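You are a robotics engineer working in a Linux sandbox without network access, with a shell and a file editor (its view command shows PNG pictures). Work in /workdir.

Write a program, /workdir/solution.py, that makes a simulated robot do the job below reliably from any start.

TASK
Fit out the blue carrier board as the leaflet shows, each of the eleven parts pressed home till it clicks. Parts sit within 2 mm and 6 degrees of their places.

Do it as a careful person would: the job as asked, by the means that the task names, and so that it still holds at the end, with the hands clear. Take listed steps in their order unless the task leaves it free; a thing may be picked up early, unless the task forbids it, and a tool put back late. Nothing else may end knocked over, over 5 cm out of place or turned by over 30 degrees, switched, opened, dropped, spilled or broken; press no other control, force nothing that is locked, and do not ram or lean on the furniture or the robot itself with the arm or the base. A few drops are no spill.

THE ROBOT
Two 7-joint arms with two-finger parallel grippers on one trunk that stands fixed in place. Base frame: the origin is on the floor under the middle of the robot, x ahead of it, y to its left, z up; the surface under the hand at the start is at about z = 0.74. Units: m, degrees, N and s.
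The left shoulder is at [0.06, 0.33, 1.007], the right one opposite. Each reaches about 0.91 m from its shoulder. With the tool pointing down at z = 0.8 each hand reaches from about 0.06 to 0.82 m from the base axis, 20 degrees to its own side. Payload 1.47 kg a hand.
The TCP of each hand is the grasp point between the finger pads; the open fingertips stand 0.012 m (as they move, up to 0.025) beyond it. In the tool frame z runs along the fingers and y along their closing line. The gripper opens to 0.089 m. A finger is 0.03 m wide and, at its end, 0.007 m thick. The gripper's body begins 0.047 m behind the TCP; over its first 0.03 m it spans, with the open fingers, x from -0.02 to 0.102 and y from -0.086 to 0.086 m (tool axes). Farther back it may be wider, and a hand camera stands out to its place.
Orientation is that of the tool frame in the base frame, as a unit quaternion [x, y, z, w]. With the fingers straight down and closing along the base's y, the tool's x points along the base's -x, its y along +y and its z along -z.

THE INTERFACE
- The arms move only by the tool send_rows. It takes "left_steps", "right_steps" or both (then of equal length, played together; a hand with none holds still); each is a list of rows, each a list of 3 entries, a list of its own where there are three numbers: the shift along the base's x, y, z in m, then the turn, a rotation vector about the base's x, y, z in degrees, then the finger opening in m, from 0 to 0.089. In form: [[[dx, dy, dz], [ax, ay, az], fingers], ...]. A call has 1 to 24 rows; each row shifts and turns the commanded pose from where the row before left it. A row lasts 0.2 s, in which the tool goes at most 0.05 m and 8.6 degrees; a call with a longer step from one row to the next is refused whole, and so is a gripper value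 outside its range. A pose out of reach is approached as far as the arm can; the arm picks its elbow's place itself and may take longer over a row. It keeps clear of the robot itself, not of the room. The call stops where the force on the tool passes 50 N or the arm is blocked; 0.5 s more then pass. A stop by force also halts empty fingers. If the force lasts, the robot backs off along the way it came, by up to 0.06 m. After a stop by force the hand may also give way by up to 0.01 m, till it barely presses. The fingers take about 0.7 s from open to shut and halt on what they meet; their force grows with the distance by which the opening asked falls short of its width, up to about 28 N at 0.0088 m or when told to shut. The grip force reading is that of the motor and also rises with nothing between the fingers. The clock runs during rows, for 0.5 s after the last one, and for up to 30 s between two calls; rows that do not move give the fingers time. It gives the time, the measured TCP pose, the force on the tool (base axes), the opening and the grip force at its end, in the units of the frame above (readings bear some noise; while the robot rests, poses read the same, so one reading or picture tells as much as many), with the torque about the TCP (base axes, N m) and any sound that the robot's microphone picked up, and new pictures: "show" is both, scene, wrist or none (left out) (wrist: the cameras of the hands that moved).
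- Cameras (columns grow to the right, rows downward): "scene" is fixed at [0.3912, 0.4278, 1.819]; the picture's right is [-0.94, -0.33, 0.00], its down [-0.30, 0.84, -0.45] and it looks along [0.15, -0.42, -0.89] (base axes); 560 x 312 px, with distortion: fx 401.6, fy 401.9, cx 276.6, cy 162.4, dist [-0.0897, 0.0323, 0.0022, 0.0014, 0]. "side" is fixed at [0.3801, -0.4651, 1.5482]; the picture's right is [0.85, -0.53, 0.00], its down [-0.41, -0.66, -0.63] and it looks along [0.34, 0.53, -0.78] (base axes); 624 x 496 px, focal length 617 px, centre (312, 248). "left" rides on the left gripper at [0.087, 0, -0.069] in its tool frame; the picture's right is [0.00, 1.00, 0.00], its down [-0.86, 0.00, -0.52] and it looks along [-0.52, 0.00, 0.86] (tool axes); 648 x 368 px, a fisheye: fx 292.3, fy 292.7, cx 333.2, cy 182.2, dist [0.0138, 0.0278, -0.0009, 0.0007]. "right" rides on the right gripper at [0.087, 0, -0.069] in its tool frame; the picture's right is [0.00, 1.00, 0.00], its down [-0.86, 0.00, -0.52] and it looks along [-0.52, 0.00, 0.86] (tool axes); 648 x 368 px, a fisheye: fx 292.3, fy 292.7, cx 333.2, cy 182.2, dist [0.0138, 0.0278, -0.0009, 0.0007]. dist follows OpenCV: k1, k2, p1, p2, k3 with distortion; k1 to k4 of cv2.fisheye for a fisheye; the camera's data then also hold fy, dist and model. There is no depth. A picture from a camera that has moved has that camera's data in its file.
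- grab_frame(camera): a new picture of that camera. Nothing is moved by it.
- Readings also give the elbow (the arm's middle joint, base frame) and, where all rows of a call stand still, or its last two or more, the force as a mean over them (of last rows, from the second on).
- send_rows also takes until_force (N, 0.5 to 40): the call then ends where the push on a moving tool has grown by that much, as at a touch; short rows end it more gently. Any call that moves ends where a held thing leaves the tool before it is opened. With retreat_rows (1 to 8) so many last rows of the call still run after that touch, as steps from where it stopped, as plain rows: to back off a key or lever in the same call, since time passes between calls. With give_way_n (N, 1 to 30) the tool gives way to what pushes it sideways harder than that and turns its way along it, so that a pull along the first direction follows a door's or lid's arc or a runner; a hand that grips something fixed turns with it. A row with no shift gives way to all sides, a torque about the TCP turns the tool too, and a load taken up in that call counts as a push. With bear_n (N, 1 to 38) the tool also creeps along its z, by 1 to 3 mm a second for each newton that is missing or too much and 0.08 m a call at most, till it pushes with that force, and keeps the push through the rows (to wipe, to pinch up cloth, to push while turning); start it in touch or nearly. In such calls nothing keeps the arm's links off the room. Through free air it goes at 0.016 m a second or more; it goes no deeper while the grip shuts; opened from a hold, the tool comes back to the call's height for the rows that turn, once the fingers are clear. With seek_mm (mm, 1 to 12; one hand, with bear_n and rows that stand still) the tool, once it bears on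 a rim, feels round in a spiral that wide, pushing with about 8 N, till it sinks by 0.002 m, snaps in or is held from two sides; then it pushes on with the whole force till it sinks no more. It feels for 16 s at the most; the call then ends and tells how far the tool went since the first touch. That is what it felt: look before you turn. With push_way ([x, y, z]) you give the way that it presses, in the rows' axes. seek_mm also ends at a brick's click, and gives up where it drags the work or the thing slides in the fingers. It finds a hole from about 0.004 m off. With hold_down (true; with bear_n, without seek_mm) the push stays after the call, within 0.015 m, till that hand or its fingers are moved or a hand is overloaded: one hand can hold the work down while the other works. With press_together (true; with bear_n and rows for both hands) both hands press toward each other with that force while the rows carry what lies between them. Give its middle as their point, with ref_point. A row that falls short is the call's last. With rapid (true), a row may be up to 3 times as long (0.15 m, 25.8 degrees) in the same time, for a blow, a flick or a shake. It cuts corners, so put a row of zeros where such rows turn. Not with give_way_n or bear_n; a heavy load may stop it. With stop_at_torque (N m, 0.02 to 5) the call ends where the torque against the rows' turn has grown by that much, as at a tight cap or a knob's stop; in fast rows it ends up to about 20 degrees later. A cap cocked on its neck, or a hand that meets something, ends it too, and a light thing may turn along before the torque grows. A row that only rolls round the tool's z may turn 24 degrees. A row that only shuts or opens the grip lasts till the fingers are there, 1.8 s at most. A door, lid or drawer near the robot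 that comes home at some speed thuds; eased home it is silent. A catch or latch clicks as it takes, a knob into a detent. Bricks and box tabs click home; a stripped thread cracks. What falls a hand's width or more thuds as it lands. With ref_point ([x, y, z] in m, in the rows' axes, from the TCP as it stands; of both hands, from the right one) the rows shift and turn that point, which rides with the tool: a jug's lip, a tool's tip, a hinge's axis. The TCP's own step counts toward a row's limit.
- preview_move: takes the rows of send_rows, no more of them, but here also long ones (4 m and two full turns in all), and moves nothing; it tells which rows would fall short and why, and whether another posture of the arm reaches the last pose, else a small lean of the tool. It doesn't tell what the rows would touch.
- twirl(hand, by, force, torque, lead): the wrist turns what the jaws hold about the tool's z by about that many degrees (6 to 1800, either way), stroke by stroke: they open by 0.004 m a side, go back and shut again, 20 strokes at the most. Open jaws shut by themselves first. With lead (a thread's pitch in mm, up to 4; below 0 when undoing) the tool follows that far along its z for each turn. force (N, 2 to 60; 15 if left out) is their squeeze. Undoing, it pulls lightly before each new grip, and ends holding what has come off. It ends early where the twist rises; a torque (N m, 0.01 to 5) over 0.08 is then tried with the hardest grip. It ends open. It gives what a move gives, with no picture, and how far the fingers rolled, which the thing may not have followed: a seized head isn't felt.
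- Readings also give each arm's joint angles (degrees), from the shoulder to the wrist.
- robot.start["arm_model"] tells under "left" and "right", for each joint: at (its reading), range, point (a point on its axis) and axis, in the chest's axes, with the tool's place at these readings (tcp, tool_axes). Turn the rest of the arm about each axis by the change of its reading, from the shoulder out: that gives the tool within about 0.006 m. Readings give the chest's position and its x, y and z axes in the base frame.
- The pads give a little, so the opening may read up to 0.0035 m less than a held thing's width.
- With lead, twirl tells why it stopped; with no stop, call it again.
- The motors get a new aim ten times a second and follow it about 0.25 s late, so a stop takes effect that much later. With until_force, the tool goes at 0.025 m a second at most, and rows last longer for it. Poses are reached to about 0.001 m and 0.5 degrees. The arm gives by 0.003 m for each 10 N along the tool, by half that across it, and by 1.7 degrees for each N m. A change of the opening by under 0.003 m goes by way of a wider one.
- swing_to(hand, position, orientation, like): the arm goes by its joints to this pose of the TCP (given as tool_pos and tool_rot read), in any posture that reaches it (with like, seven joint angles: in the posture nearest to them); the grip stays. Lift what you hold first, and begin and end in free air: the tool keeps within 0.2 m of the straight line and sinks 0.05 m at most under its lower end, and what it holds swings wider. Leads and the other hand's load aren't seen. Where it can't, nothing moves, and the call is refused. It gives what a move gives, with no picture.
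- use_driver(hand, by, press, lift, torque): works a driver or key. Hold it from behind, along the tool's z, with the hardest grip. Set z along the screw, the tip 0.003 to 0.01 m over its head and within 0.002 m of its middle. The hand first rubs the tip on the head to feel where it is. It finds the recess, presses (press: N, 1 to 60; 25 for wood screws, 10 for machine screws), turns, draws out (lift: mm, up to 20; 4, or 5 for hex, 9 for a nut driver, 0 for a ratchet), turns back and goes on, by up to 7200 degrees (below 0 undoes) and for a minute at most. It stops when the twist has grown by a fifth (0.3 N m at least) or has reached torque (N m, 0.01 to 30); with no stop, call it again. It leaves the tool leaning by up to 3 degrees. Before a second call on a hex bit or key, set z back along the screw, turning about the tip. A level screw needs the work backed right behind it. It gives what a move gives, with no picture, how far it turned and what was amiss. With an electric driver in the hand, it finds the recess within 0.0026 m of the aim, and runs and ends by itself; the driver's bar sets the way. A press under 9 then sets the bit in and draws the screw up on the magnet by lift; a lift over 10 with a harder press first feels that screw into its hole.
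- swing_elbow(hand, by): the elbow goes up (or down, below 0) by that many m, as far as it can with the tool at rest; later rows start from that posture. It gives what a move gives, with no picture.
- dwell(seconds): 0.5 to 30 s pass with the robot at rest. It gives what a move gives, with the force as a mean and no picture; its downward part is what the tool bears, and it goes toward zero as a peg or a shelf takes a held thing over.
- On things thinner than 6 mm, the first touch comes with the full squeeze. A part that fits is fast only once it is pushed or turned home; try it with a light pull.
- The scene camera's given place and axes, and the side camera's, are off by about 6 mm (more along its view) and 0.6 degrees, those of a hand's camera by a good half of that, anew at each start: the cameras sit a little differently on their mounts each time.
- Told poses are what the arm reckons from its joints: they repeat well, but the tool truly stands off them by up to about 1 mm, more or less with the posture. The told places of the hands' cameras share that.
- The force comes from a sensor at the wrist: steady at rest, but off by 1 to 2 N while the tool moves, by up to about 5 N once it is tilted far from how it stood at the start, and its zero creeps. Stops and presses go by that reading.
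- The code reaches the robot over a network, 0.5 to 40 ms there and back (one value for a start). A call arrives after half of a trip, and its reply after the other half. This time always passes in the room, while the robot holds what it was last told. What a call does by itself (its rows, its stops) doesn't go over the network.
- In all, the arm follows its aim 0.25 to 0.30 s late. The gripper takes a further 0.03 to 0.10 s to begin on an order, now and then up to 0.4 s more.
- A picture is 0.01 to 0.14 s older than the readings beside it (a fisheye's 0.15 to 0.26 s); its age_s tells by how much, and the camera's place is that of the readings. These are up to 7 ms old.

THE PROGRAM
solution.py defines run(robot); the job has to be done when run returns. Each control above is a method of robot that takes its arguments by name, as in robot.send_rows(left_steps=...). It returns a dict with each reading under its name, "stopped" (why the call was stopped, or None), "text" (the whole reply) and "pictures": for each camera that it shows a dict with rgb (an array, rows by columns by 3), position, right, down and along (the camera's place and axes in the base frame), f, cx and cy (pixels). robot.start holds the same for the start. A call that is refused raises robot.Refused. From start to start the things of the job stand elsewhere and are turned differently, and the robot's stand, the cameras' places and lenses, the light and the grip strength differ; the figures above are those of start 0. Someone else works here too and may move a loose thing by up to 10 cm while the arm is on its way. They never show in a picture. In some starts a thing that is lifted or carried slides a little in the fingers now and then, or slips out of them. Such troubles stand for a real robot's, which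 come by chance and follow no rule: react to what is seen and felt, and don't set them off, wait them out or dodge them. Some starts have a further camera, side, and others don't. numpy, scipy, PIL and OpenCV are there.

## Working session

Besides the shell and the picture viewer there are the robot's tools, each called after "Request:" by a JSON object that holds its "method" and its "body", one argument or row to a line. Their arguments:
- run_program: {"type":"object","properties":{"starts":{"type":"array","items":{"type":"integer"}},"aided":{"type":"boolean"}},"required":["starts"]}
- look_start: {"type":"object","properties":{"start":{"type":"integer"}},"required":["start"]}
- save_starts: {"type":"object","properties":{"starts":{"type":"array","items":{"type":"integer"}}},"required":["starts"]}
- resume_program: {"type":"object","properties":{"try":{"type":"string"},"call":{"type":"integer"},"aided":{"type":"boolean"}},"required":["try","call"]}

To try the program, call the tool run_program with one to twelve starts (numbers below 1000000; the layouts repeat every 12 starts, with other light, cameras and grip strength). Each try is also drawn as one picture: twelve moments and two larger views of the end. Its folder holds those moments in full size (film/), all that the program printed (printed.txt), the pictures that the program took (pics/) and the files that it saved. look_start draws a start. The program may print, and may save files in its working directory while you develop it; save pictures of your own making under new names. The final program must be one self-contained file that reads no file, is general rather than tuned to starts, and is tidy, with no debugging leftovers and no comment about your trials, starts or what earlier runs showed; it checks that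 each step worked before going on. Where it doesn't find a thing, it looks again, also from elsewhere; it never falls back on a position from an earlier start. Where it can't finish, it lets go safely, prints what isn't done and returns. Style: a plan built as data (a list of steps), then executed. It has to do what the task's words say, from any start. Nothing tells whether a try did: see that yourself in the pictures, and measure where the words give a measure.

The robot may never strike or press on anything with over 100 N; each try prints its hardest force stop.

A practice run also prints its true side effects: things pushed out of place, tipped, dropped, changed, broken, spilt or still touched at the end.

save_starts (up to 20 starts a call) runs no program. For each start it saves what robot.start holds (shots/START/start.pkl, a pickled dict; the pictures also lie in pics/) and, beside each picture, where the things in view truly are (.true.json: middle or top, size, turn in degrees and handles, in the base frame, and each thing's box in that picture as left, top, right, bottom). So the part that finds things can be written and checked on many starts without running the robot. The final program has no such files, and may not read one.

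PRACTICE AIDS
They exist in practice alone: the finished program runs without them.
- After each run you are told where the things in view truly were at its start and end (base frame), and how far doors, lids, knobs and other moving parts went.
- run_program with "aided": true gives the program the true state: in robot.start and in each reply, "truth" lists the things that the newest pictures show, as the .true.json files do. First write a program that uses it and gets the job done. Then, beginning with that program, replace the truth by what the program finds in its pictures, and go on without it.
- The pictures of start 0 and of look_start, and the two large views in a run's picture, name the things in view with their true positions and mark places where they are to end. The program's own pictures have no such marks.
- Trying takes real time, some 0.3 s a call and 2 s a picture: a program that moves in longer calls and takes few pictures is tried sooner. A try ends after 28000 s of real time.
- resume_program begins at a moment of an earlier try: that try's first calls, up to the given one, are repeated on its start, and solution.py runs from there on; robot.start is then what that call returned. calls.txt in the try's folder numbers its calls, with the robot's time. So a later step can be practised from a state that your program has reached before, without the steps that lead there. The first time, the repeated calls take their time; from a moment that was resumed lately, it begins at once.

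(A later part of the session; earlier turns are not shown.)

```bash
cd /workdir && cat src/60_job.py
```

```text
# ---------------------------------------------------------------- the job

PLAN = [
    ("survey",),
    ("bring_out", "cooler"), ("bring_out", "relay"), ("bring_out", "power module"), ("bring_out", "blue fuse"), ("bring_out", "red fuse"),
    ("fit", "red module"), ("fit", "yellow module"), ("fit", "green module"), ("fit", "orange module"),
    ("fit", "cooler"),
    ("fit", "radio"), ("fit", "clock"),
    ("fit", "relay"), ("fit", "power module"),
    ("fit", "blue fuse"), ("fit", "red fuse"),
]

# Camera places from the board's middle (ahead, toward the arm's own side), with the hand's yaw and lean.
TOUR = [(-0.22, 0.13, 0, 0), (0.04, 0.14, 0, 5), (-0.02, 0.03, 90, 0), (0.14, 0.06, 180, 20), (-0.07, 0.19, 270, 0)]
CAMERA_HEIGHT = TABLE_HEIGHT + 0.205
MEETING = np.array([0.40, 0.0, TABLE_HEIGHT + 0.16])
IN_HAND = spread((1.5, 0.2, 1.5), (0.5, 3, 0.5))
ALWAYS = True
AIMS_OFF = np.array([(0, 0, 0), (0, 0, 0), (0, 1, 0), (0, -1, 0), (1.5, 0, 0), (-1.5, 0, 0)]) * MM


class Job:
    def __init__(self, robot):
        self.arms = [Arm(robot, side) for side in ("left", "right")]
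        self.bench = Bench()
        self.survey_views = []

    def other(self, arm):
        return self.arms[arm is self.arms[0]]

    def park(self, arm):
        if arm.sign * arm.tool[1, 3] > 0.33 and arm.tool[2, 3] > TABLE_HEIGHT + 0.2:
            return
        poses = [aimed((0.33, arm.sign * 0.36, TABLE_HEIGHT + 0.24), yaw) for yaw in range(0, 360, 30)]
        arm.travel(min(poses, key=lambda T: (arm.linkage.posture(T, arm.joints, 0.5) or (None, np.inf))[1]))

    def look(self, arm):
        view, other = arm.look(), self.other(arm)
        view.others = [(other.hand(), other.tool)]
        return view

    # ------------------------------------------------------------ finding things

    def tour(self, arm, centre, stops):
        """Views from those of the stops that the arm reaches."""
        self.park(self.other(arm))
        arm.asked, views = WIDE_OPEN, []
        for ahead, aside, yaw, lean in stops:
            T = aimed((0, 0, 0), arm.sign * yaw, lean)
            T = shifted(T, np.r_[centre[:2] + [ahead, arm.sign * aside], CAMERA_HEIGHT] - (T @ CAMERA)[:3, 3])
            if arm.linkage.posture(T, arm.joints):
                arm.travel(T)
                views.append(self.look(arm))
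        return views

    def survey(self):
        """Finds the board, calibrates both cameras on it, and takes stock of the rest."""
        bench, groups = self.bench, []
        for arm in self.arms:
            views = []
            for centre in ((0.6, 0), (0.7, 0), (0.6, -0.2)):
                views += self.tour(arm, np.array(centre), [(-0.24, 0.1, 0, 0), (-0.1, 0.02, 0, 0)][:1 + (bench.board is None)])
                fit_mount(views)
                if bench.board is not None or bench.find_board(views):
                    break
            else:
                raise Trouble("the board is not to be seen")
            groups.append(views + self.tour(arm, bench.board[:3, 3], TOUR))
        bench.register(groups)
        self.survey_views = views = groups[0] + groups[1]
        chart = Chart(views, [(BOARD, bench.board)], bench.board[:3, 3], 0.56, 2.5 * MM)
        bench.find_holders(views, chart)
        bench.find_tall_things(views, chart)
        self.take_stock(views, bench.parts.values(), bench.board[:3, 3] - EX * 0.03, 0.33)

    def take_stock(self, views, parts, centre, half):
        chart = Chart(views, self.bench.scene(), centre, half, 1.25 * MM)
        for part in parts:
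            match = self.bench.find(part, views, chart)
            part.pose = self.bench.settled(part, match.pose) if match.merit > 0.17 else None
            print(f"{part.name}: {match.merit:.2f}", None if part.pose is None else part.pose[:3, 3].round(4))

    def search(self, part):
        """Looks for a part round the place where it was last, then all over the bench, and then from other places."""
        bench = self.bench
        if part.last is not None:
            arm = self.arms[int(part.last[1] < bench.board[1, 3])]
            ring = [(-0.1 * np.cos(yaw * DEG), -0.1 * np.sin(yaw * DEG), yaw, 15 * (part.last[0] > 0.65)) for yaw in (0, 90, 180, 270)]
            self.take_stock(self.tour(arm, part.last, ring), [part], part.last, 0.15)
        for shift in (0.0, -0.06):
            if part.pose is not None:
                return
            centre = bench.board[:3, 3] + EX * shift
            views = [view for arm in self.arms for view in self.tour(arm, centre, TOUR)]
            bench.find_holders(views, Chart(views, [(BOARD, bench.board)], centre, 0.56, 2.5 * MM))
            self.take_stock(views, [part], centre - EX * 0.03, 0.4)
        if part.pose is None:
            raise Trouble(f"the {part.name} is not to be seen")

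    # ------------------------------------------------------------ taking and moving parts

    def route(self, part, scene, arms):
        """The grip by which a part goes to its seat, directly or by way of the other hand; or None."""
        site = Site(part, part.pose, scene, self.bench.table)
        return site.fitting_grip(arms, self.bench.seat(part), scene) or site.giving_grip(arms)

    def any_grip(self, part, scene, arms):
        return Site(part, part.pose, scene, self.bench.table).any_grip(arms)

    def approach(self, part, choose):
        """Brings a hand over a part for the grip that choose(arms) gives, and checks that grip against a look from there."""
        bench, grip = self.bench, choose(self.arms)
        for _ in range(3):
            if not grip:
                raise Trouble(f"there is no room to grip the {part.name}")
            arm = grip.arm
            self.park(self.other(arm))
            arm.asked = grip.opening
            arm.travel(part.pose @ shifted(grip.tool, grip.way * HOVER))
            views = [self.look(arm)]
            match = bench.refine(part, views, part.pose)
            match = bench.polish(part, views, match) if match.merit else match
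            print(f"  seen from above: {match.edges:.2f} {match.colour:.2f}", match.merit and (difference(part.pose, match.pose) / spread(1, 1)).round(1))
            if match.merit < 0.15:
                raise Trouble(f"the {part.name} is not where it was")
            part.pose = bench.settled(part, match.pose)
            grip = choose([arm]) or choose(self.arms)
            if grip and grip.arm is arm and gap(arm.tool, part.pose @ grip.tool)[1] < 20:
                return grip
        raise Trouble(f"the {part.name} looks different each time")

    @staticmethod
    def close_on(part, grip):
        """Feels its way down to a grip and shuts the fingers; gives the way back up."""
        arm, goal, way = grip.arm, part.pose @ grip.tool, part.pose[:3, :3] @ grip.way
        arm.asked = grip.opening
        arm.move(shifted(goal, way * 0.04))
        arm.feel(goal)
        print(f"  {arm.side} grip {grip.purpose} {grip.cost:.1f}", (difference(goal, arm.tool) / spread(1, 1)).round(1))
        if gap(arm.tool, goal)[0] > 2.5 * MM:
            raise Trouble(f"the fingers did not get down to the {part.name}")
        arm.rest()
        held = aligned(inverse(arm.tool) @ part.pose, part.body.middle, EY)
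        arm.fingers(0.0)
        print(f"  width {grip.width / MM:.1f} {arm.opening / MM:.1f}", arm.force.round(1))
        if not 0.7 * grip.width - 1 * MM < arm.opening < grip.width + 2.5 * MM:
            arm.fingers(grip.opening)
            raise Trouble(f"the fingers did not close on the {part.name}")
        arm.part, arm.grip, arm.held = part, grip, shifted(held, -EY * carry(held, part.body.middle)[1])
        grip.width, part.pose = arm.opening, None
        return way

    def lift(self, part, choose):
        grip = self.approach(part, choose)
        way = self.close_on(part, grip)
        grip.arm.move(shifted(grip.arm.tool, way * 0.012), shifted(grip.arm.tool, way * 0.05), step=0.012)

    def take(self, part):
        scene = self.bench.scene(part)
        self.lift(part, lambda arms: self.route(part, scene, arms) or self.any_grip(part, scene, arms))

    def release(self, arm, way):
        part, arm.part = arm.part, None
        part.pose = arm.tool @ arm.held
        arm.fingers(arm.grip.opening)
        arm.move(shifted(arm.tool, way * HOVER))

    def free_places(self):
        """Places in front of the board with nothing near them, the roomiest first."""
        bench = self.bench
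        places = np.array([np.r_[bench.board[0, 3] - ahead, y, bench.table] for ahead in (0.17, 0.19, 0.21) for y in np.arange(-0.2, 0.21, 0.02)])
        room = np.min([shape.clearance(carry(inverse(T), places)) for shape, T in bench.scene()], 0)
        return places[np.argsort(np.abs(places[:, 1]) * 0.1 - room.clip(0, 0.06))]

    def put_down(self, arm):
        """Lays the held part on a free place, turned so that it is easy to take from there."""
        part, bench = arm.part, self.bench
        flat = pose(axes=aligned(arm.tool @ arm.held, part.body.middle, EZ)[:3, :3])
        for place in self.free_places()[:6]:
            poses = [turned(EZ, yaw) @ flat for yaw in range(0, 360, 30)]
            poses = [resting(part.shape, shifted(T, place - carry(T, part.body.middle)), bench.table) for T in poses]
            costs = [(arm.linkage.posture(T @ inverse(arm.held), arm.joints) or (None, np.inf))[1] for T in poses]
            for k in np.argsort(costs)[:6]:
                part.pose = poses[k]
                onward, part.pose = self.route(part, bench.scene(part), self.arms), None
                if onward and costs[k] < np.inf:
                    goal = poses[k] @ inverse(arm.held)
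                    arm.travel(shifted(goal, EZ * 0.02))
                    arm.feel(shifted(goal, -EZ * 0.002), 0.012)
                    self.release(arm, -arm.tool[:3, 2])
                    part.pose = poses[k]
                    return
        raise Trouble(f"there is no good place for the {part.name}")

    # ------------------------------------------------------------ from hand to hand

    @staticmethod
    def sideways(arm, back=0.0):
        """The hand level at the meeting place, pointing at the other side, with its camera below."""
        return pose(MEETING + EY * arm.sign * (0.025 + back), np.column_stack([-EZ, arm.sign * EX, -arm.sign * EY]))

    def hand_over(self, giver):
        """Turns a part that was lying upright, and passes it to the other hand, which takes it from above."""
        part, taker, bench = giver.part, self.other(giver), self.bench
        self.park(taker)
        giver.travel(self.sideways(giver))
        views, scene = [self.look(giver)], bench.scene(part) + [(giver.hand(2), giver.tool)]
        T = views[0].tool @ giver.held
        for _ in range(2):
            grip = Site(part, T, scene, bench.table).fitting_grip([taker], bench.seat(part), scene)
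            if not grip:
                raise Trouble(f"the {part.name} sits too deep in the fingers to be handed over")
            if len(views) == 1:
                taker.asked = grip.opening
                taker.travel(T @ shifted(grip.tool, grip.way * 0.04))
                views.append(self.look(taker))
                match = fit(views, part.shape, T, [], spread((1, 2, 2), (8, 0.5, 0.5)), (8, 5, 3, 2, 1.5), close=True)
                print(f"  in the giving hand: {match.edges:.2f} {match.colour:.2f}", (difference(T, match.pose) / spread(1, 1)).round(1))
                T = match.pose if match.edges > 0.2 else T
        part.pose = T
        self.close_on(part, grip)
        giver.part = None
        giver.fingers(min(WIDE_OPEN, giver.opening + 0.03))
        self.measure(taker)

    def measure(self, arm):
        """Measures how a part sits in the hand at the meeting place; the other hand's camera sees it face on."""
        helper, part = self.other(arm), arm.part
        helper.move(self.sideways(helper, 0.05))
        view, T = self.look(helper), arm.tool @ arm.held
        match = fit([view], part.shape, T, [], spread((2, 0.1, 2), (0.3, 4, 0.3)), (8, 5, 3, 2, 1.5), close=True)
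        print(f"  face on: {match.edges:.2f} {match.colour:.2f}", (difference(T, match.pose) / spread(1, 1)).round(1))
        if match.edges > 0.25:
            arm.held = inverse(arm.tool) @ match.pose
        helper.move(self.sideways(helper, 0.14))
        self.park(helper)

    def inspect(self, arm):
        helper, part = self.other(arm), arm.part
        upright = pose(MEETING + EZ * 0.005, np.diag(np.r_[np.ones(2) * np.sign((arm.tool @ arm.held)[0, 0]), 1]))
        arm.travel(upright @ inverse(arm.held))
        helper.asked = 0.05
        helper.travel(self.sideways(helper, 0.16))
        self.measure(arm)

    # ------------------------------------------------------------ pressing home

    def aim(self, arm):
        """Holds the part just over its seat and looks; gives the seat, and how the part seems to sit in the hand."""
        part, bench = arm.part, self.bench
        seats = part.alike(bench.seat(part))
        seat = min(seats, key=lambda T: (arm.linkage.posture(T @ inverse(arm.held), arm.joints) or (None, np.inf))[1])
        arm.travel(shifted(seat, EZ * 0.018) @ inverse(arm.held))
        view = self.look(arm)
        in_hand = view.tool @ arm.held
        board = fit([view], BOARD, bench.board, bench.scene()[1:] + [(part.shape, in_hand)], spread((1, 1, 0.4), (0.1, 0.1, 0.2)), (4, 3, 2, 1.5))
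        match = fit([view], part.shape, in_hand, bench.scene(), IN_HAND, close=True)
        print(f"  aim: board {board.edges:.2f}", (difference(bench.board, board.pose) / spread(1, 1)).round(1),
              f"part {match.edges:.2f} {match.colour:.2f}", (difference(in_hand, match.pose) / spread(1, 1)).round(1))
        if board.edges < 0.25:
            raise Trouble("the board is not where it was")
        return board.pose @ inverse(bench.board) @ seat, gap(in_hand, match.pose)

    def press(self, arm, seat):
        """Lowers the held part onto its seat and presses, a few newtons at a time; tells whether it clicked."""
        goal, pins = seat @ inverse(arm.held), max(2 * MM, -arm.part.shape.bounds[0, 2])
        arm.move(shifted(goal, EZ * (pins + 0.004)), step=0.004)
        arm.rest()
        unloaded, touched, arm.heard = arm.force, None, []
        for _ in range(22):
            load, left = arm.force - unloaded, difference(arm.tool, goal)
            print("    ", load.round(1), (-left / spread(1, 1)).round(1), arm.heard, round(arm.opening / MM, 1))
            clicked = any("snap" in sound or "click" in sound for sound in arm.heard)
            if touched is None and load[2] > 1.5:
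                touched = left[2]
            on_rim = touched is not None and load[2] > 18 and left[2] - touched < 1.5 * MM
            if clicked or on_rim or load[2] > 34 or left[2] > 0.005:
                break
            if touched is None:
                arm.send([np.r_[0.7 * left[:2], -1.5 * MM, 0, 0, 0], np.zeros(6), np.zeros(6)])
            else:
                self.push(arm, seat, np.r_[0.5 * load[:2], -4.0])
        self.push(arm, seat, (load - EZ).clip([-9, -9, 0], None))
        return clicked

    @staticmethod
    def push(arm, seat, force):
        """Shifts the arm's aim by as much as it gives under a force at the seat, so that the tool stays where it is."""
        step = arm.linkage.give(arm.joints) @ np.r_[force, np.cross(seat[:3, 3] - arm.tool[:3, 3], force)]
        step[:3] += force * np.array([0.15, 0.15, 0.3]) * MM
        arm.send([step / 2, step / 2, np.zeros(6)])

    def press_home(self, arm):
        part = arm.part
        for attempt, off in enumerate(AIMS_OFF):
            seat, slid = self.aim(arm)
            if attempt == 1 or ALWAYS and attempt == 0 or slid[0] > 1.5 * MM or slid[1] > 3:
                self.inspect(arm)
                seat, _ = self.aim(arm)
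            if self.press(arm, shifted(seat, off)):
                self.release(arm, EZ)
                part.pose, part.home = seat, True
                match = fit([self.look(arm)], part.shape, seat, self.bench.scene(part), spread((0.3, 0.3, 2), (1, 2, 0.5)), close=True)
                print(f"  seated: {match.edges:.2f} {match.colour:.2f}", (difference(seat, match.pose) / spread(1, 1)).round(1))
                return
            arm.move(shifted(arm.tool, EZ * 0.015), step=0.005)
        raise Trouble(f"the {part.name} does not go home")

    # ------------------------------------------------------------ the steps of the plan

    def recover(self, part):
        """Draws both hands back after trouble, and forgets where the part is unless one of them still has it."""
        for arm in self.arms:
            arm.rest()
            if arm.part and arm.opening < arm.grip.width - 2.5 * MM:
                part.last, arm.part = arm.tool[:3, 3], None
            if arm.lowest([arm.tool]) < CLEAR_HEIGHT:
                arm.follow(between(arm.tool, shifted(arm.tool, -arm.tool[:3, 2] * 0.04), 0.01))
        if part.pose is not None:
            part.last, part.pose = part.pose[:3, 3], None

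    def work_on(self, part, done, take):
        """Does the next thing that a part needs till done() holds, and begins afresh after trouble."""
        troubles = 0
        while not done():
            holder = next((arm for arm in self.arms if arm.part is part), None)
            try:
                if holder:
                    getattr(self, holder.grip.purpose)(holder)
                elif part.pose is None:
                    self.search(part)
                else:
                    take(part)
            except Trouble as trouble:
                print(f"{trouble}")
                troubles += 1
                if troubles > 3:
                    raise
                self.recover(part)

    def bring_out(self, name):
        """Moves a part to the front now if the parts fitted before it would be in the way later."""
        part, bench = self.bench.parts[name], self.bench
        if part.pose is None:
            return
        earlier = list(itertools.takewhile(lambda p: p is not part, bench.parts.values()))
        gone = [p.shape for p in earlier]
        later = [thing for thing in bench.scene(part) if thing[0] not in gone] + [(p.shape, bench.seat(p)) for p in earlier]
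        if self.route(part, later, self.arms):
            return
        now, then = (self.any_grip(part, scene, self.arms) for scene in (bench.scene(part), later))
        if now and (not then or now.cost < then.cost - 0.2):
            self.work_on(part, lambda: part.pose is not None and part.pose[0, 3] < bench.board[0, 3],
                         lambda _: self.lift(part, lambda arms: self.any_grip(part, bench.scene(part), arms)))

    def fit(self, name):
        part = self.bench.parts[name]
        self.work_on(part, lambda: part.home, self.take)


def run(robot):
    job = Job(robot)
    try:
        for step, *what in PLAN:
            print(step, *what)
            getattr(job, step)(*what)
    except Trouble as trouble:
        print(f"Not finished: {trouble}. Still to fit:", ", ".join(p.name for p in job.bench.parts.values() if not p.home))
    for arm in job.arms:
        job.park(arm)
```

```bash
cd /workdir && cat src/30_vision.py src/35_search.py
```

```text
# ---------------------------------------------------------------- pictures

@dataclass
class Lens:
    """How a hand camera sits on its mount, and how its arm's reckoning sits in the common frame."""
    mount: np.ndarray = field(default_factory=lambda: np.zeros(6))
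    frame: np.ndarray = field(default_factory=pose)


class View:
    """A picture from a hand camera, with the pose of the camera and the gripper in front of it."""

    def __init__(self, picture, opening, lens):
        u, _, v = np.linalg.svd(np.column_stack([picture["right"], picture["down"], picture["along"]]))
        self.told = pose(picture["position"], u @ v)
        self.opening, self.lens, self.offset = opening, lens, np.zeros(6)
        self.fingers, self.others = Shape(finger_boxes(opening), 0), []
        self.focal = np.array([picture["f"], picture["fy"]])
        self.centre = np.array([picture["cx"], picture["cy"]])
        self.bend = np.array(picture["dist"])
        self.image = cv2.GaussianBlur(picture["rgb"].astype(np.float32), (0, 0), 0.6)
        self.white = self._table_colour()

    def _table_colour(self):
        """The commonest pale colour in the picture."""
        pixels = self.image[::3, ::3].reshape(-1, 3)
        pixels = pixels[(pixels.max(1) < 250) & (pixels.min(1) > 50)]
        hue = np.log(pixels[:, [0, 2]] / pixels[:, 1:2])
        count, a, b = np.histogram2d(*hue.T, bins=35, range=[(-0.25, 0.4), (-0.4, 0.25)])
        i, j = np.unravel_index(ndimage.gaussian_filter(count, 1).argmax(), count.shape)
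        return np.median(pixels[np.abs(hue - [a[i:i + 2].mean(), b[j:j + 2].mean()]).max(1) < 0.05], 0)

    @property
    def tool(self):
        return self.lens.frame @ nudged(self.told, self.offset) @ inverse(CAMERA)

    @property
    def camera(self):
        return self.tool @ CAMERA @ twist(self.lens.mount)

    @property
    def scene(self):
        """What of the robot stands in this view."""
        return [(self.fingers, self.tool)] + self.others

    @property
    def eye(self):
        return self.camera[:3, 3]

    def _distorted(self, angle):
        return angle * np.polyval(np.r_[self.bend[::-1], 1], angle ** 2)

    def pixels(self, local):
        """The pixels of points given in the camera's own axes."""
        across = np.hypot(local[..., 0], local[..., 1]) + 1e-12
        scale = self._distorted(np.arctan2(across, local[..., 2])) / across
        return local[..., :2] * scale[..., None] * self.focal + self.centre

    def project(self, points):
        return self.pixels(carry(inverse(self.camera), points))

    def rays(self, pixels):
        flat = (pixels - self.centre) / self.focal
        radius, angles = np.linalg.norm(flat, axis=-1, keepdims=True), np.linspace(0, 1.5, 300)
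        angle = np.interp(radius, self._distorted(angles), angles)
        return np.concatenate([unit(flat) * np.sin(angle), np.cos(angle)], -1) @ self.camera[:3, :3].T

    def free_range(self, scene):
        """How far each pixel sees before it meets something of the scene; zero where it sees nothing."""
        rows, columns = self.image.shape[:2]
        pixels = np.dstack(np.meshgrid(np.arange(1.5, columns, 4), np.arange(1.5, rows, 4)))
        depth = trace(scene, self.eye, self.eye + self.rays(pixels).reshape(-1, 3))[0].reshape(pixels.shape[:2])
        depth = (depth.clip(0, 9) * self.inside(pixels, 2)).astype(np.float32)
        return cv2.resize(cv2.erode(depth, np.ones((3, 3))), (columns, rows), interpolation=cv2.INTER_NEAREST)

    def inside(self, pixels, margin=3):
        size = np.array(self.image.shape[1::-1])
        return (((pixels > margin) & (pixels < size - 1 - margin)).all(-1)
                & (np.linalg.norm(pixels - self.centre, axis=-1) < 325 - margin))

    def sample(self, pixels):
        """The colours at a two-dimensional array of pixels."""
        pixels = pixels.astype(np.float32)
        return cv2.remap(self.image, pixels[..., 0], pixels[..., 1], cv2.INTER_CUBIC, borderMode=cv2.BORDER_REPLICATE)

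    def shades(self, colours):
        """Colours as logarithms against the table's."""
        return np.log((np.maximum(colours, 0) * (190 / self.white) + 12) / 202)


def visible_edges(shape, T, eye, scene, keep):
    """Which of these edge points show from the eye, with a step across each and the paints on its two sides."""
    scene, points = [(shape, T)] + scene, carry(T, shape.edges)
    distance = np.linalg.norm(points - eye, axis=1)
    keep = keep[trace(scene, eye, points[keep])[0] > distance[keep] - 0.1 * MM]
    across = np.cross(unit(points[keep] - eye), shape.ways[keep] @ T[:3, :3].T)
    side = unit(across) * distance[keep, None] * 0.0024
    _, paint_a, tag_a = trace(scene, eye, points[keep] + side)
    _, paint_b, tag_b = trace(scene, eye, points[keep] - side)
    real = (((paint_a != paint_b) | (tag_a != tag_b)) & (np.linalg.norm(across, axis=1) > 0.25)
            & (np.maximum(paint_a, paint_b) < PAINT["coin"]))
    return keep[real], side[real] @ T[:3, :3], np.column_stack([paint_a, paint_b])[real]


def visible_faces(shape, T, eye, scene):
    """The points on the shape's faces that show from the eye, their paints, and which of them face upward."""
    points = carry(T, shape.faces)
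    depth, paint, tag = trace([(shape, T)] + scene, eye, points)
    seen = (np.abs(depth - np.linalg.norm(points - eye, axis=1)) < 0.1 * MM) & (paint != PAINT["unknown"])
    return points[seen], paint[seen], np.abs(T[2, tag[seen] % 3]) > 0.7


def likeness(shades, paint, slack=1.0):
    """How well colours agree with a paint, from 0 to 1; glare may pale a colour, but does not change its hue."""
    seen, own = shades @ TINT, SHADES[paint] @ TINT
    chroma = np.linalg.norm(own, axis=-1)
    along = (seen * unit(own)).sum(-1).clip(0.6 * chroma, 1.6 * chroma)
    tolerance = slack * np.where(chroma > 0.15, 0.04 + 0.17 * along, 0.17)
    lighter = shades.mean(-1) - SHADES[paint].mean(-1)
    return np.exp(-((seen - unit(own) * along[..., None]) ** 2).sum(-1) / tolerance ** 2
                  - ((lighter - lighter.clip(-0.85, 0.7 / slack)) / 0.4) ** 2)


class Outline:
    """The edges of a shape that a view should show, and the picture's edges next to them."""

    def __init__(self, view, shape, T, scene):
        self.view = view
        in_picture = view.inside(view.project(carry(T, shape.edges)))
        keep, self.sides, self.paints = visible_edges(shape, T, view.eye, scene, np.flatnonzero(in_picture))
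        self.points, self.ways = shape.edges[keep], shape.ways[keep]
        self.crease = self.paints[:, 0] == self.paints[:, 1]
        step = SHADES[self.paints[:, 0]] - SHADES[self.paints[:, 1]]
        shading = np.where((self.paints == PAINT["mirror"]).any(1), 1.5, 0.55)[:, None]
        self.contrasts = unit(np.array([step + shading, step - shading]))
        self.against_room = (self.paints == PAINT["table"]).any(1) & (view.told[2, 2] > 0)

    def place(self, local):
        """Pixels, tangents and normals of the edge points, given the shape's pose in the camera."""
        at = self.view.pixels(carry(local, self.points))
        along = unit(self.view.pixels(carry(local, self.points + self.ways * 0.1 * MM)) - at)
        side = self.view.pixels(carry(local, self.points + self.sides)) - at
        return at, along, unit(side - along * (side * along).sum(1, keepdims=True))

    def measure(self, local, reach):
        """Looks along each normal for the best edge of the right colours within reach pixels."""
        at, along, self.normals = self.place(local)
        steps = np.arange(-reach - 1.5, reach + 1.6, 0.5)
        line = at[:, None] + steps[:, None] * self.normals[:, None]
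        colours = np.mean([self.view.sample(line + k * along[:, None]) for k in (-1.5, -0.5, 0.5, 1.5)], 0)
        slope = (colours[:, 4:] - colours[:, :-4]) / self.view.white
        strength = np.einsum("nsc,knc->kns", slope, self.contrasts).max(0).clip(0)
        strength[self.against_room] = np.linalg.norm(slope[self.against_room], axis=2)
        level = (colours[:, 4:] + colours[:, :-4]).mean(2) / self.view.white.mean() / 2
        relative = strength / (level.clip(0) + 0.15)
        steps = steps[3:-3]
        peak = (strength[:, 1:-1] >= strength[:, :-2]) & (strength[:, 1:-1] > strength[:, 2:])
        merit = peak * relative[:, 1:-1] / (relative[:, 1:-1] + 0.3) * np.exp(-(steps / reach) ** 2)
        rows, best = np.arange(len(at)), merit.argmax(1)
        a, b, c = (strength[rows, best + k] for k in range(3))
        offset = steps[best] + (0.25 * (a - c) / np.minimum(a - 2 * b + c, -1e-9)).clip(-0.25, 0.25)
        self.found = at + offset[:, None] * self.normals
        sharp = (peak[rows, best] * relative[rows, best + 1]) ** 2
        self.weights = sharp / (sharp + 0.12 ** 2) * np.where(self.crease, 0.4 if reach < 2.5 else 0.02, 1.0)

    def misfit(self, local):
        return ((self.view.pixels(carry(local, self.points)) - self.found) * self.normals).sum(1)

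    def support(self, local):
        """How many of the edge points lie on an edge in the picture, and how many should."""
        if not len(self.points):
            return np.zeros(2)
        self.measure(local, 2.0)
        return np.array([self.weights @ np.exp(-(self.misfit(local) / 0.9) ** 2),
                         np.where(self.crease, 0.4, 1.0).sum()])


def adjust(outlines, locate, values, deviations, reaches):
    """Fits parameters, with a prior about zero, so that the outlines lie on the pictures' edges.

    locate(values) gives, for each outline, the pose of its shape in its camera.
    """
    values = values.copy()
    for reach in reaches:
        poses = locate(values)
        used = [i for i, outline in enumerate(outlines) if len(outline.points) > 3]
        if not used:
            break
        for i in used:
            outlines[i].measure(poses[i], reach)

        def misfits(at):
            return np.concatenate([outlines[i].misfit(at[i]) for i in used])

        errors = misfits(poses)
        slopes = np.column_stack([(misfits(locate(values + 1e-6 * e)) - errors) / 1e-6 for e in np.eye(len(values))])
        trust = np.concatenate([outlines[i].weights * min(1.0, 150 / len(outlines[i].points)) for i in used])
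        change = np.zeros(len(values))
        for _ in range(4):
            weights = trust / (1 + ((errors + slopes @ change) / (0.2 + 0.2 * reach)) ** 2) / (0.6 + 0.2 * reach) ** 2
            normal = slopes.T @ (slopes * weights[:, None]) + np.diag(deviations ** -2.0)
            change = -np.linalg.solve(normal, slopes.T @ (weights * errors) + values / deviations ** 2)
        values += change
    return values


def fit(views, shape, T, scene, deviations, reaches=(5, 3, 2, 1.5), close=False):
    """The pose near T at which a shape agrees best with the views, and how well it agrees there.

    In close views blur changes the apparent size more than distance does, so there the size is left free.
    """
    cameras = [inverse(view.camera) for view in views]
    sights = [unit(carry(camera @ T, shape.middle)) for camera in cameras]
    deviations = np.r_[deviations, [10 * MM] * len(views) * close]
    values = np.zeros(len(deviations))

    def locate(v):
        poses = [camera @ nudged(T, v[:6]) for camera in cameras]
        return [shifted(local, sight * back) for local, sight, back in zip(poses, sights, v[6:])] if close else poses

    for stage in (reaches[:-1], reaches[-2:]):
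        outlines = [Outline(view, shape, nudged(T, values[:6]), view.scene + scene) for view in views]
        values = adjust(outlines, locate, values, deviations, stage)
    found, due = sum((outline.support(local) for outline, local in zip(outlines, locate(values))), np.zeros(2))
    T = nudged(T, values[:6])
    alike, total = 0.0, 1.0
    for view in views:
        points, paint, upward = visible_faces(shape, T, view.eye, view.scene + scene)
        pixels = view.project(points)
        if len(pixels):
            weights = view.inside(pixels) * np.where(upward, 1.0, min(0.5, 0.5 * (upward.sum() + 3) / len(upward)))
            shades, slack = view.shades(view.sample(pixels[None])[0]), np.where(upward, 1.0, 2.0)
            lit_by_wood = shades - np.outer(~upward, SHADES[PAINT["wood"]])
            alike += weights @ np.maximum(likeness(shades, paint, slack), likeness(lit_by_wood, paint, slack))
            total += weights.sum()
    return Match(T, found / (due + 8), alike / total)


@dataclass
class Match:
    pose: np.ndarray
    edges: float
    colour: float

    @property
    def merit(self):
        return self.edges ** 1.3 * self.colour ** 0.7


# ---------------------------------------------------------------- searching

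class Chart:
    """Several views laid onto level planes: where they agree on edges and colours at each height."""

    def __init__(self, views, scene, centre, half, cell):
        self.cell, self.low = cell, np.asarray(centre[:2]) - half
        self.size = np.ceil(2 * np.asarray(half) * np.ones(2) / cell / 8).astype(int) * 8
        self.sources = [(view, view.shades(view.image).astype(np.float32), view.free_range(view.scene + scene))
                        for view in views]
        self.maps = {}

    def _lay(self, layer):
        rows, columns = self.size
        x, y = np.meshgrid(*(a + (np.arange(n // 8 + 2) * 8 - 4.5) * self.cell for a, n in zip(self.low, self.size)),
                           indexing="ij")
        points = np.dstack([x, y, np.full_like(x, layer * 2 * self.cell)])
        total, weights = np.zeros((rows, columns, 5), np.float32), np.full((rows, columns, 1), 2, np.float32)
        for view, shades, free in self.sources:
            distance = np.linalg.norm(points - view.eye, axis=2)
            worth = ((view.eye[2] - points[..., 2]) / distance) ** 3 / distance ** 2
            u, v, distance, worth = (cv2.resize(a.astype(np.float32), None, fx=8, fy=8)[8:-8, 8:-8]
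                                     for a in (*view.project(points).transpose(2, 0, 1), distance, worth))
            worth = (worth * (cv2.remap(free, u, v, cv2.INTER_NEAREST) > distance - 0.008))[..., None]
            laid = cv2.GaussianBlur(cv2.remap(shades, u, v, cv2.INTER_LINEAR, borderMode=cv2.BORDER_REPLICATE), (0, 0), 0.7)
            dx, dy = (cv2.Sobel(laid, -1, *order, scale=0.125) for order in ((0, 1), (1, 0)))
            xx, xy, yy = (cv2.transform(a * b, np.ones((1, 3)) / 3) for a, b in ((dx, dx), (dx, dy), (dy, dy)))
            energy = xx + yy + 0.04 ** 2
            total += cv2.merge([laid, (xx - yy) / energy, 2 * xy / energy]) * worth
            weights += worth
        total /= weights
        self.maps[layer, "shades"] = total[..., :3].astype(np.float16)
        for way in range(8):
            edge = total[..., 3] * np.cos(way * np.pi / 4) + total[..., 4] * np.sin(way * np.pi / 4)
            self.maps[layer, way] = (edge * 60).astype(np.int8)

    def map(self, layer, channel):
        """Channels below 8 are edges by their direction; the others are paints."""
        if (layer, 0) not in self.maps:
            self._lay(layer)
        if (layer, channel) not in self.maps:
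            shades = self.maps[layer, "shades"].astype(np.float32)
            self.maps[layer, channel] = (likeness(shades, channel - 8, 1.2) * 55).astype(np.int8)
        return self.maps[layer, channel]

    @staticmethod
    def _pattern(shape, T):
        """What marks a shape from above: points on its edges with their directions, and points of its paints."""
        eye = carry(T, shape.middle) + [0.001, 0.002, 0.4]
        flat = np.flatnonzero(np.abs(shape.ways @ T[2, :3]) < 0.75)
        keep, _, paints = visible_edges(shape, T, eye, [], flat)
        if (paints[:, 0] != paints[:, 1]).any():
            keep = keep[(paints[:, 0] != paints[:, 1]) | (np.arange(len(keep)) % 3 == 0)]
        ways = shape.ways[keep] @ T[:3, :3].T
        faces, paint, _ = visible_faces(shape, T, eye, [])
        a, b = (np.random.default_rng(0).permutation(len(v)) for v in (keep, faces))
        a, b = np.resize(a, 70), np.resize(b, 35)
        return np.r_[carry(T, shape.edges[keep[a]]), faces[b]], np.arctan2(ways[a, 0], -ways[a, 1]), paint[b]

    def search(self, shape, stances, yaws, count=6, allowed=lambda T: True):
        """The likeliest poses of a shape; each stance is tried at every yaw and at every place."""
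        rim = int(shape.radius / self.cell) + 2
        first, last = np.array([rim, rim]), self.size - rim
        if (last <= first).any():
            return []
        found = []
        for stance in stances:
            stance = shifted(stance, -carry(stance, shape.middle) * [1, 1, 0])
            points, normals, paints = self._pattern(shape, stance)
            layers = np.rint(points[:, 2] / (2 * self.cell)).astype(int).tolist()
            best, which = np.zeros(last - first, np.int16), np.zeros(last - first, np.int16)
            for yaw in yaws:
                cells = np.rint(carry(turned(EZ, yaw), points)[:, :2] / self.cell).astype(int)
                channels = np.r_[np.rint((normals + yaw * DEG) / (np.pi / 8)).astype(int) % 8, paints + 8].tolist()
                score = np.zeros_like(best)
                for layer, channel, (a, b), (c, d) in zip(layers, channels, (first + cells).tolist(), (last + cells).tolist()):
                    score += self.map(layer, channel)[a:c, b:d]
                which[score > best] = yaw
                np.maximum(best, score, out=best)
            peaks = np.argwhere(best == cv2.dilate(best, np.ones((5, 5))))
            for i, j in peaks[np.argsort(-best[tuple(peaks.T)])[:25 * count]]:
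                place = np.r_[self.low + (first + (i, j)) * self.cell, 0]
                found.append((best[i, j], shifted(turned(EZ, which[i, j]) @ stance, place)))
        best, apart = [], min(0.3 * rim, 12) * self.cell
        for _, T in sorted(found, key=lambda entry: -entry[0]):
            if len(best) < count and all(np.any(np.array(gap(T, other)) > (apart, 15)) for other in best) and allowed(T):
                best.append(T)
        return best
```

```bash
cd /workdir && cat src/50_bench.py src/55_grips.py
```

```text
# ---------------------------------------------------------------- calibration

def fit_mount(views):
    """Fits a camera's mount to the edges of its own fingers."""
    fingers, lens = Shape(finger_boxes(views[0].opening), 2), views[0].lens
    outlines, tries = [Outline(view, fingers, view.tool, []) for view in views], []

    def locate(v):
        return [inverse(CAMERA @ twist(v))] * len(views)

    for shift in itertools.product((-5, 0, 5), (-5, 0, 5), (-13, -6.5, 0, 6.5, 13)):
        mount = adjust(outlines, locate, np.r_[shift, 0, 0, 0] * MM, spread((3.5, 3.5, 6), 0.3), (8, 6, 4, 3, 2))
        tries.append((sum(outline.support(locate(mount)[0])[0] for outline in outlines), mount))
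    lens.mount = max(tries, key=lambda entry: entry[0])[1]


def calibrate(views, board):
    """Fits one camera's mount and the board's pose together; gives that pose and how well it agrees."""
    fingers, lens = Shape(finger_boxes(views[0].opening), 2), views[0].lens
    deviations = np.r_[spread((3.5, 3.5, 6), 0.5), spread((8, 8, 3), (0.15, 0.15, 3)), np.tile(spread(0.2, 0.06), len(views))]
    values = np.r_[lens.mount, np.zeros(len(deviations) - 6)]

    def locate(v):
        on_board = [inverse(nudged(view.told, v[12 + 6 * k:18 + 6 * k]) @ twist(v[:6])) @ nudged(board, v[6:12])
                    for k, view in enumerate(views)]
        return on_board + [inverse(CAMERA @ twist(v[:6]))] * len(views)

    for reaches in ((8, 6, 4), (4, 3, 2), (2, 1.5)):
        outlines = [Outline(view, BOARD, nudged(board, values[6:12]), view.scene) for view in views]
        outlines += [Outline(view, fingers, view.tool, []) for view in views]
        values = adjust(outlines, locate, values, deviations, reaches)
        lens.mount = values[:6]
    for view, offset in zip(views, values[12:].reshape(-1, 6)):
        view.offset = offset
    found, due = sum(outline.support(local) for outline, local in zip(outlines[:len(views)], locate(values)))
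    return nudged(board, values[6:12]), found / due


# ---------------------------------------------------------------- what is known of the bench

SIDES_UP = [turned(EX, 90), turned(EX, -90), pose(), turned(EX, 180), turned(EY, 90), turned(EY, -90)]
LOOSE, STANDING = spread((2, 2, 1), (4, 4, 5)), spread((1.5, 1.5, 0.2), (1, 1, 2))
NO_MATCH = Match(None, 0.0, 0.0)


def levelled(T):
    return pose(T[:3, 3], spin(EZ, np.arctan2(T[1, 0], T[0, 0])))


def resting(shape, T, floor):
    """The pose raised or lowered till the shape touches a level floor."""
    return shifted(T, EZ * (floor - carry(T, shape.corners)[:, 2].min()))


def best_of(matches):
    return max(matches, key=lambda match: match.merit, default=NO_MATCH)


class Bench:
    """The board, the holders, the tall things nearby and the parts, as far as they have been seen."""

    def __init__(self):
        self.parts = make_parts()
        self.table, self.board, self.holders, self.tall = TABLE_HEIGHT, None, {}, []

    def scene(self, but=None):
        return ([(BOARD, self.board)] + list(self.holders.items()) + self.tall
                + [(p.shape, p.pose) for p in self.parts.values() if p.pose is not None and p is not but])

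    def seat(self, part):
        return self.board @ part.seat

    def find_board(self, views):
        chart = Chart(views, [], (0.58, 0), 0.4, 3 * MM)
        guesses = chart.search(BOARD, [pose(EZ * (self.table + BOARD_HEIGHT))], range(0, 360, 3), count=3)
        best = best_of(fit(views, BOARD, T @ turned(EZ, turn), [], spread((8, 8, 4), (0.5, 0.5, 3)), (10, 7, 5, 3, 2))
                       for T in guesses for turn in (0, 180))
        self.board = levelled(best.pose) if best.merit > 0.17 else None
        return self.board is not None

    def register(self, groups):
        """Calibrates each hand's views and brings both arms into one frame, with the board level in it."""
        boards = []
        for views in groups:
            views[0].lens.frame = pose()
            board, agreement = calibrate(views, self.board)
            if agreement < 0.4:
                raise Trouble("the board's edges do not agree between the views")
            boards.append(board)
        self.board = levelled(nudged(boards[0], difference(*boards) / 2))
        self.table = self.board[2, 3] - BOARD_HEIGHT
        for views, board in zip(groups, boards):
            views[0].lens.frame = self.board @ inverse(board)

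    def find_thing(self, shape, stance, yaws, views, chart, others):
        """The best match for something that stands on the table, clear of the others."""
        guesses = chart.search(shape, [shifted(stance, EZ * self.table)], yaws, count=5,
                               allowed=lambda T: not self.clashes(shape, T, others))
        return best_of(fit(self.best_views(views, shape, T, others), shape, T, others, spread((8, 8, 0.3), (0.1, 0.1, 3)), (10, 7, 5, 3, 2))
                       for T in guesses)

    def find_holders(self, views, chart):
        """Places the holders that the views show; what stands in one moves along with it."""
        for shape in HOLDERS:
            others = [(BOARD, self.board)] + [thing for thing in self.holders.items() if thing[0] is not shape]
            match = self.find_thing(shape, pose(), range(0, 180, 2), views, chart, others)
            if match.merit > 0.3:
                self.holders[shape] = match.pose

    def find_tall_things(self, views, chart):
        self.tall = []
        for shape, stance, yaws in ((LEAFLET, pose(EZ * 5 * MM) @ turned(EY, 30), range(-20, 21)), (CASE, pose(), range(0, 180, 3))):
            match = self.find_thing(shape, stance, yaws, views, chart, self.scene())
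            if match.merit > 0.2:
                self.tall.append((shape, match.pose))

    def clashes(self, shape, T, others):
        """Whether the body of a shape would lie inside the table or another thing."""
        points = carry(T, shape.faces[shape.faces[:, 2] >= 0][::3])
        points += 0.15 * (points.mean(0) - points)
        return (points[:, 2].min() < self.table - 0.003
                or any((other.clearance(carry(inverse(at), points)) < -0.0005).mean() > 0.1
                       for other, at in [(UNDER_BOARD, self.board)] + others if within_reach(other, at, points[0], shape.radius * 2)))

    @staticmethod
    def best_views(views, shape, T, others, count=4):
        """The views that show most of a shape."""
        points = carry(T, shape.faces[::max(1, len(shape.faces) // 25)])
        worth = []
        for view in views:
            distance = np.linalg.norm(points - view.eye, axis=1)
            clear = trace(view.scene + others, view.eye, points)[0] > distance - 0.003
            worth.append((clear * view.inside(view.project(points)) * np.abs(view.eye[2] - points[:, 2]) / distance ** 3).sum())
        return [views[k] for k in np.argsort(worth)[::-1][:count] if worth[k] > 0.2 * max(worth)]

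    def in_holder(self, T):
        return T[2, 2] > 0.99 and abs(T[2, 3] - self.table - HOLDER_HEIGHT) < 0.002

    def settled(self, part, T):
        """The pose laid flat on the table or stood upright in its holder, if it nearly is so."""
        flat = aligned(T, part.body.middle, EZ)
        if self.in_holder(T):
            return shifted(flat, EZ * (self.table + HOLDER_HEIGHT - flat[2, 3]))
        lying = resting(part.shape, flat, self.table)
        return lying if gap(T, flat)[1] < 10 and abs(lying[2, 3] - flat[2, 3]) < 2.5 * MM else T

    def refine(self, part, views, T, deviations=None):
        others = self.scene(part)
        close = len(views) == 1
        views = self.best_views(views, part.shape, T, others)
        if deviations is None:
            deviations = STANDING if self.in_holder(T) else LOOSE
        match = fit(views, part.shape, T, others, deviations, (4, 3, 2, 1.5), close)
        return NO_MATCH if self.clashes(part.shape, match.pose, others) else match

    def polish(self, part, views, match, deviations=None):
        """The best of a match and its look-alikes: the part turned over, turned round, or shifted by one of its ribs."""
        middle = pose(part.shape.middle)
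        axes = (EZ,) if abs(match.pose[2, 2]) > 0.7 else (EZ, EY, EX)
        alikes = [middle @ turned(axis, 180) @ inverse(middle) for axis in axes] + [pose(EX * x * MM) for x in (-6.3, -3.6, 3.6, 6.3)]
        for _ in range(4):
            rival = best_of(self.refine(part, views, match.pose @ T, deviations) for T in alikes)
            if rival.merit < match.merit + 0.005:
                break
            match = rival
        return match

    def guesses(self, part, chart):
        """Batches of poses that a part may have, likeliest first, each with the merit that settles the matter."""
        def allowed(T):
            return not self.clashes(part.shape, T, self.scene(part))

        def on_chart(stances, floor):
            return chart.search(part.shape, [resting(part.shape, T, floor) for T in stances], range(0, 360, 6), count=8, allowed=allowed)

        if part.slotted:
            slots = [T @ pose((x * MM, y * MM, HOLDER_HEIGHT)) for shape, T in self.holders.items() for x in HOLDERS[shape] for y in (-21, 21)]
            yield [T @ turned(EZ, yaw) for T in slots for yaw in (0, 180) if allowed(T)], 0.17
        usual = [SIDES_UP[k] for k in part.stances]
        leaning = [turned(axis, angle) @ T for T in usual for axis in (EX, EY) for angle in (-25, 25)]
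        unusual = [T for k, T in enumerate(SIDES_UP) if k not in part.stances]
        for height, stances in ((0, usual), (0, leaning), (0, unusual), (BOARD_HEIGHT, usual + leaning + unusual),
                                (HOLDER_HEIGHT, usual), (BOARD_HEIGHT + 0.009, usual)):
            yield on_chart(stances, self.table + height), 0.27

    def find(self, part, views, chart):
        """The best match for a part in a holder or on the chart."""
        best = NO_MATCH
        for guesses, enough in self.guesses(part, chart):
            matches = sorted((self.refine(part, views, T) for T in guesses), key=lambda match: -match.merit)
            best = best_of([best] + [self.polish(part, views, match) for match in matches[:2]
                                     if match.merit > max(0.08, 0.8 * matches[0].merit)])
            if best.merit > enough:
                break
        return best


# ---------------------------------------------------------------- choosing grips

@dataclass
class Grip:
    """The tool's pose and the way that the hand comes in by, both in the frame of the part."""
    tool: np.ndarray
    way: np.ndarray
    width: float
    opening: float
    cost: float
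    arm: Arm = None
    purpose: str = None


def hand_room(width, opening):
    """The room that a hand needs while its fingers close from an opening to a width."""
    swept = [(np.minimum(a[0], b[0]), np.maximum(a[1], b[1])) for a, b in zip(finger_boxes(width), finger_boxes(opening))]
    swept += [np.array(b[:2]) for b in PALM]
    return Shape([(low - margin, high + margin, "unknown") for low, high in swept
                  for margin in [1.0 if high[2] > 0 else 3.0]], 0)


def skyline(scene, centre, reach=0.13, cell=2.5 * MM):
    """The highest points of a scene round a place."""
    points = np.concatenate([carry(T, np.r_[shape.corners, shape.edges, shape.faces]) for shape, T in scene])
    points = points[np.linalg.norm(points[:, :2] - centre[:2], axis=1) < reach]
    points = points[np.argsort(-points[:, 2])]
    return points[np.unique(np.floor(points[:, :2] / cell), axis=0, return_index=True)[1]]


def tool_axes(closing, up, lean=0.0, skew=0.0):
    """A hand that comes from above, closes along one axis, and is leant about that axis or skewed about the other."""
    return spin(up, skew * DEG) @ spin(closing, lean * DEG) @ np.column_stack([np.cross(up, closing), closing, -up])


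class Site:
    """A part at some pose with what stands round it, and the grips that leave the hand free there."""

    def __init__(self, part, T, scene, table):
        self.part, self.pose, self.table = part, T, table
        self.points = carry(inverse(T), skyline(scene, T[:3, 3]))
        axis = np.abs(T[2, :3]).argmax()
        self.up = np.eye(3)[axis] * np.sign(T[2, axis])
        self.level = [sign * e for e in np.delete(np.eye(3), axis, 0) for sign in (1, -1)]
        self.size, self.underside = np.ptp(part.body.bounds, axis=0), (part.body.corners @ self.up).min()

    def grip(self, axes, way, slide, play, floor):
        """The deepest grip with the tool slid along its x, and the patch of the part that the pads then cover."""
        shape, body = self.part.shape, self.part.body
        tool = pose(body.middle + axes[:, 0] * slide, axes)
        local = carry(inverse(tool), shape.edges)
        between_pads = local[np.abs(local[:, 0]) < 16 * MM, 1]
        if len(between_pads) < 2 or np.ptp(between_pads) + 2 * play > WIDE_OPEN:
            return None, []
        width, tool = np.ptp(between_pads), tool @ pose(EY * (between_pads.min() + between_pads.max()) / 2)
        room = hand_room(width, width + 2 * play)
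        corners = carry(tool, room.corners)
        depth = min(room.headroom(carry(inverse(tool), self.points), way @ axes),
                    ((corners @ self.up).min() - floor) / (way @ self.up),
                    (carry(self.pose, corners)[:, 2].min() - self.table) / (self.pose[2, :3] @ way))
        tool = shifted(tool, -way * depth)
        face = carry(inverse(tool), self.part.sections[np.abs(axes[:, 1]).argmax()])
        patch = face[(np.abs(face[:, 0]) < 14.5 * MM) & (face[:, 2] < tip_length(width) - 0.5 * MM)]
        return Grip(tool, way, width, width + 2 * play, 0.0), carry(tool, patch)

    def best(self, purpose, arms, aims, slides, floor, judge, goals=()):
        """The cheapest grip that an arm reaches here and at one of the goals; an aim is (cost, axes, way)."""
        best = None
        for cost, axes, way in sorted(aims, key=lambda aim: aim[0]):
            if best and cost + 0.3 > best.cost:
                break
            rough = self.pose @ pose(self.part.body.middle - axes[:, 2] * 0.02, axes)
            if all(arm.effort(rough, self.pose[:3, :3] @ way) == np.inf for arm in arms):
                continue
            grips = []
            for slide, play in itertools.product(slides, (7 * MM, 4 * MM, 2 * MM)):
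                grip, patch = self.grip(axes, way, slide, play, floor)
                if len(patch) >= 12:
                    grip.cost = cost + judge(patch.mean(0) - self.part.body.middle) + 2 * MM / play + 30 / len(patch) + 5 * abs(slide)
                    grips.append(grip)
            if grips:
                grip = min(grips, key=lambda g: g.cost)
                efforts = [arm.effort(self.pose @ grip.tool, self.pose[:3, :3] @ way)
                           + min((arm.effort(goal @ grip.tool) for goal in goals), default=0.0) for arm in arms]
                grip.cost, grip.arm, grip.purpose = grip.cost + 0.5 * min(efforts), arms[int(np.argmin(efforts))], purpose
                if grip.cost < (best.cost if best else np.inf):
                    best = grip
        return best

    def fitting_grip(self, arms, seat, scene):
        """A grip from above on the part's flat faces, by which it can be pressed into its seat."""
        if self.pose[2, 2] < 0.9:
            return None
        self.points = np.r_[self.points, carry(inverse(seat), skyline(scene, seat[:3, 3]))]
        aims = [((lean / 20) ** 2, tool_axes(closing, EZ, lean), EZ) for closing in self.level
                for lean in range(-32, 33, 8) if self.size @ np.abs(closing) < self.size[:2].min() + 2 * MM]
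        return self.best("press_home", arms, aims, np.arange(-9, 10, 3) * MM, self.part.tips, lambda off: 100 * np.hypot(*off[:2]), self.part.alike(seat))

    def giving_grip(self, arms):
        """A square grip on a part that lies, with the camera toward its contacts and its top left for the other hand."""
        if self.up[2]:
            return None
        closing = np.cross(self.up, EZ)
        wide = self.size @ np.abs(closing) > 40 * MM
        slides = np.arange(-12, 19, 3) * MM if wide else self.part.body.middle[2] - self.part.tips + np.array([17, 18]) * MM
        return self.best("hand_over", arms, [(0.0, tool_axes(closing, self.up), self.up)], slides, self.underside, lambda off: 60 * abs(off[2] + 3 * MM))

    def any_grip(self, arms, leans=(0, 15, -15, 30, -30, 45, -45)):
        """A grip that serves to move the part to a better place."""
        aims = [((lean / 30) ** 2 + (skew / 15) ** 2 + 0.7 * abs(closing[2]), axes, -axes[:, 2])
                for closing in self.level for lean in leans for skew in (0, 12, -12, 24, -24)
                for axes in [tool_axes(closing, self.up, lean, skew)]]
        return self.best("put_down", arms, aims, np.arange(-27, 28, 3) * MM, self.underside, lambda off: 60 * np.linalg.norm(np.cross(off, self.up)))
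```

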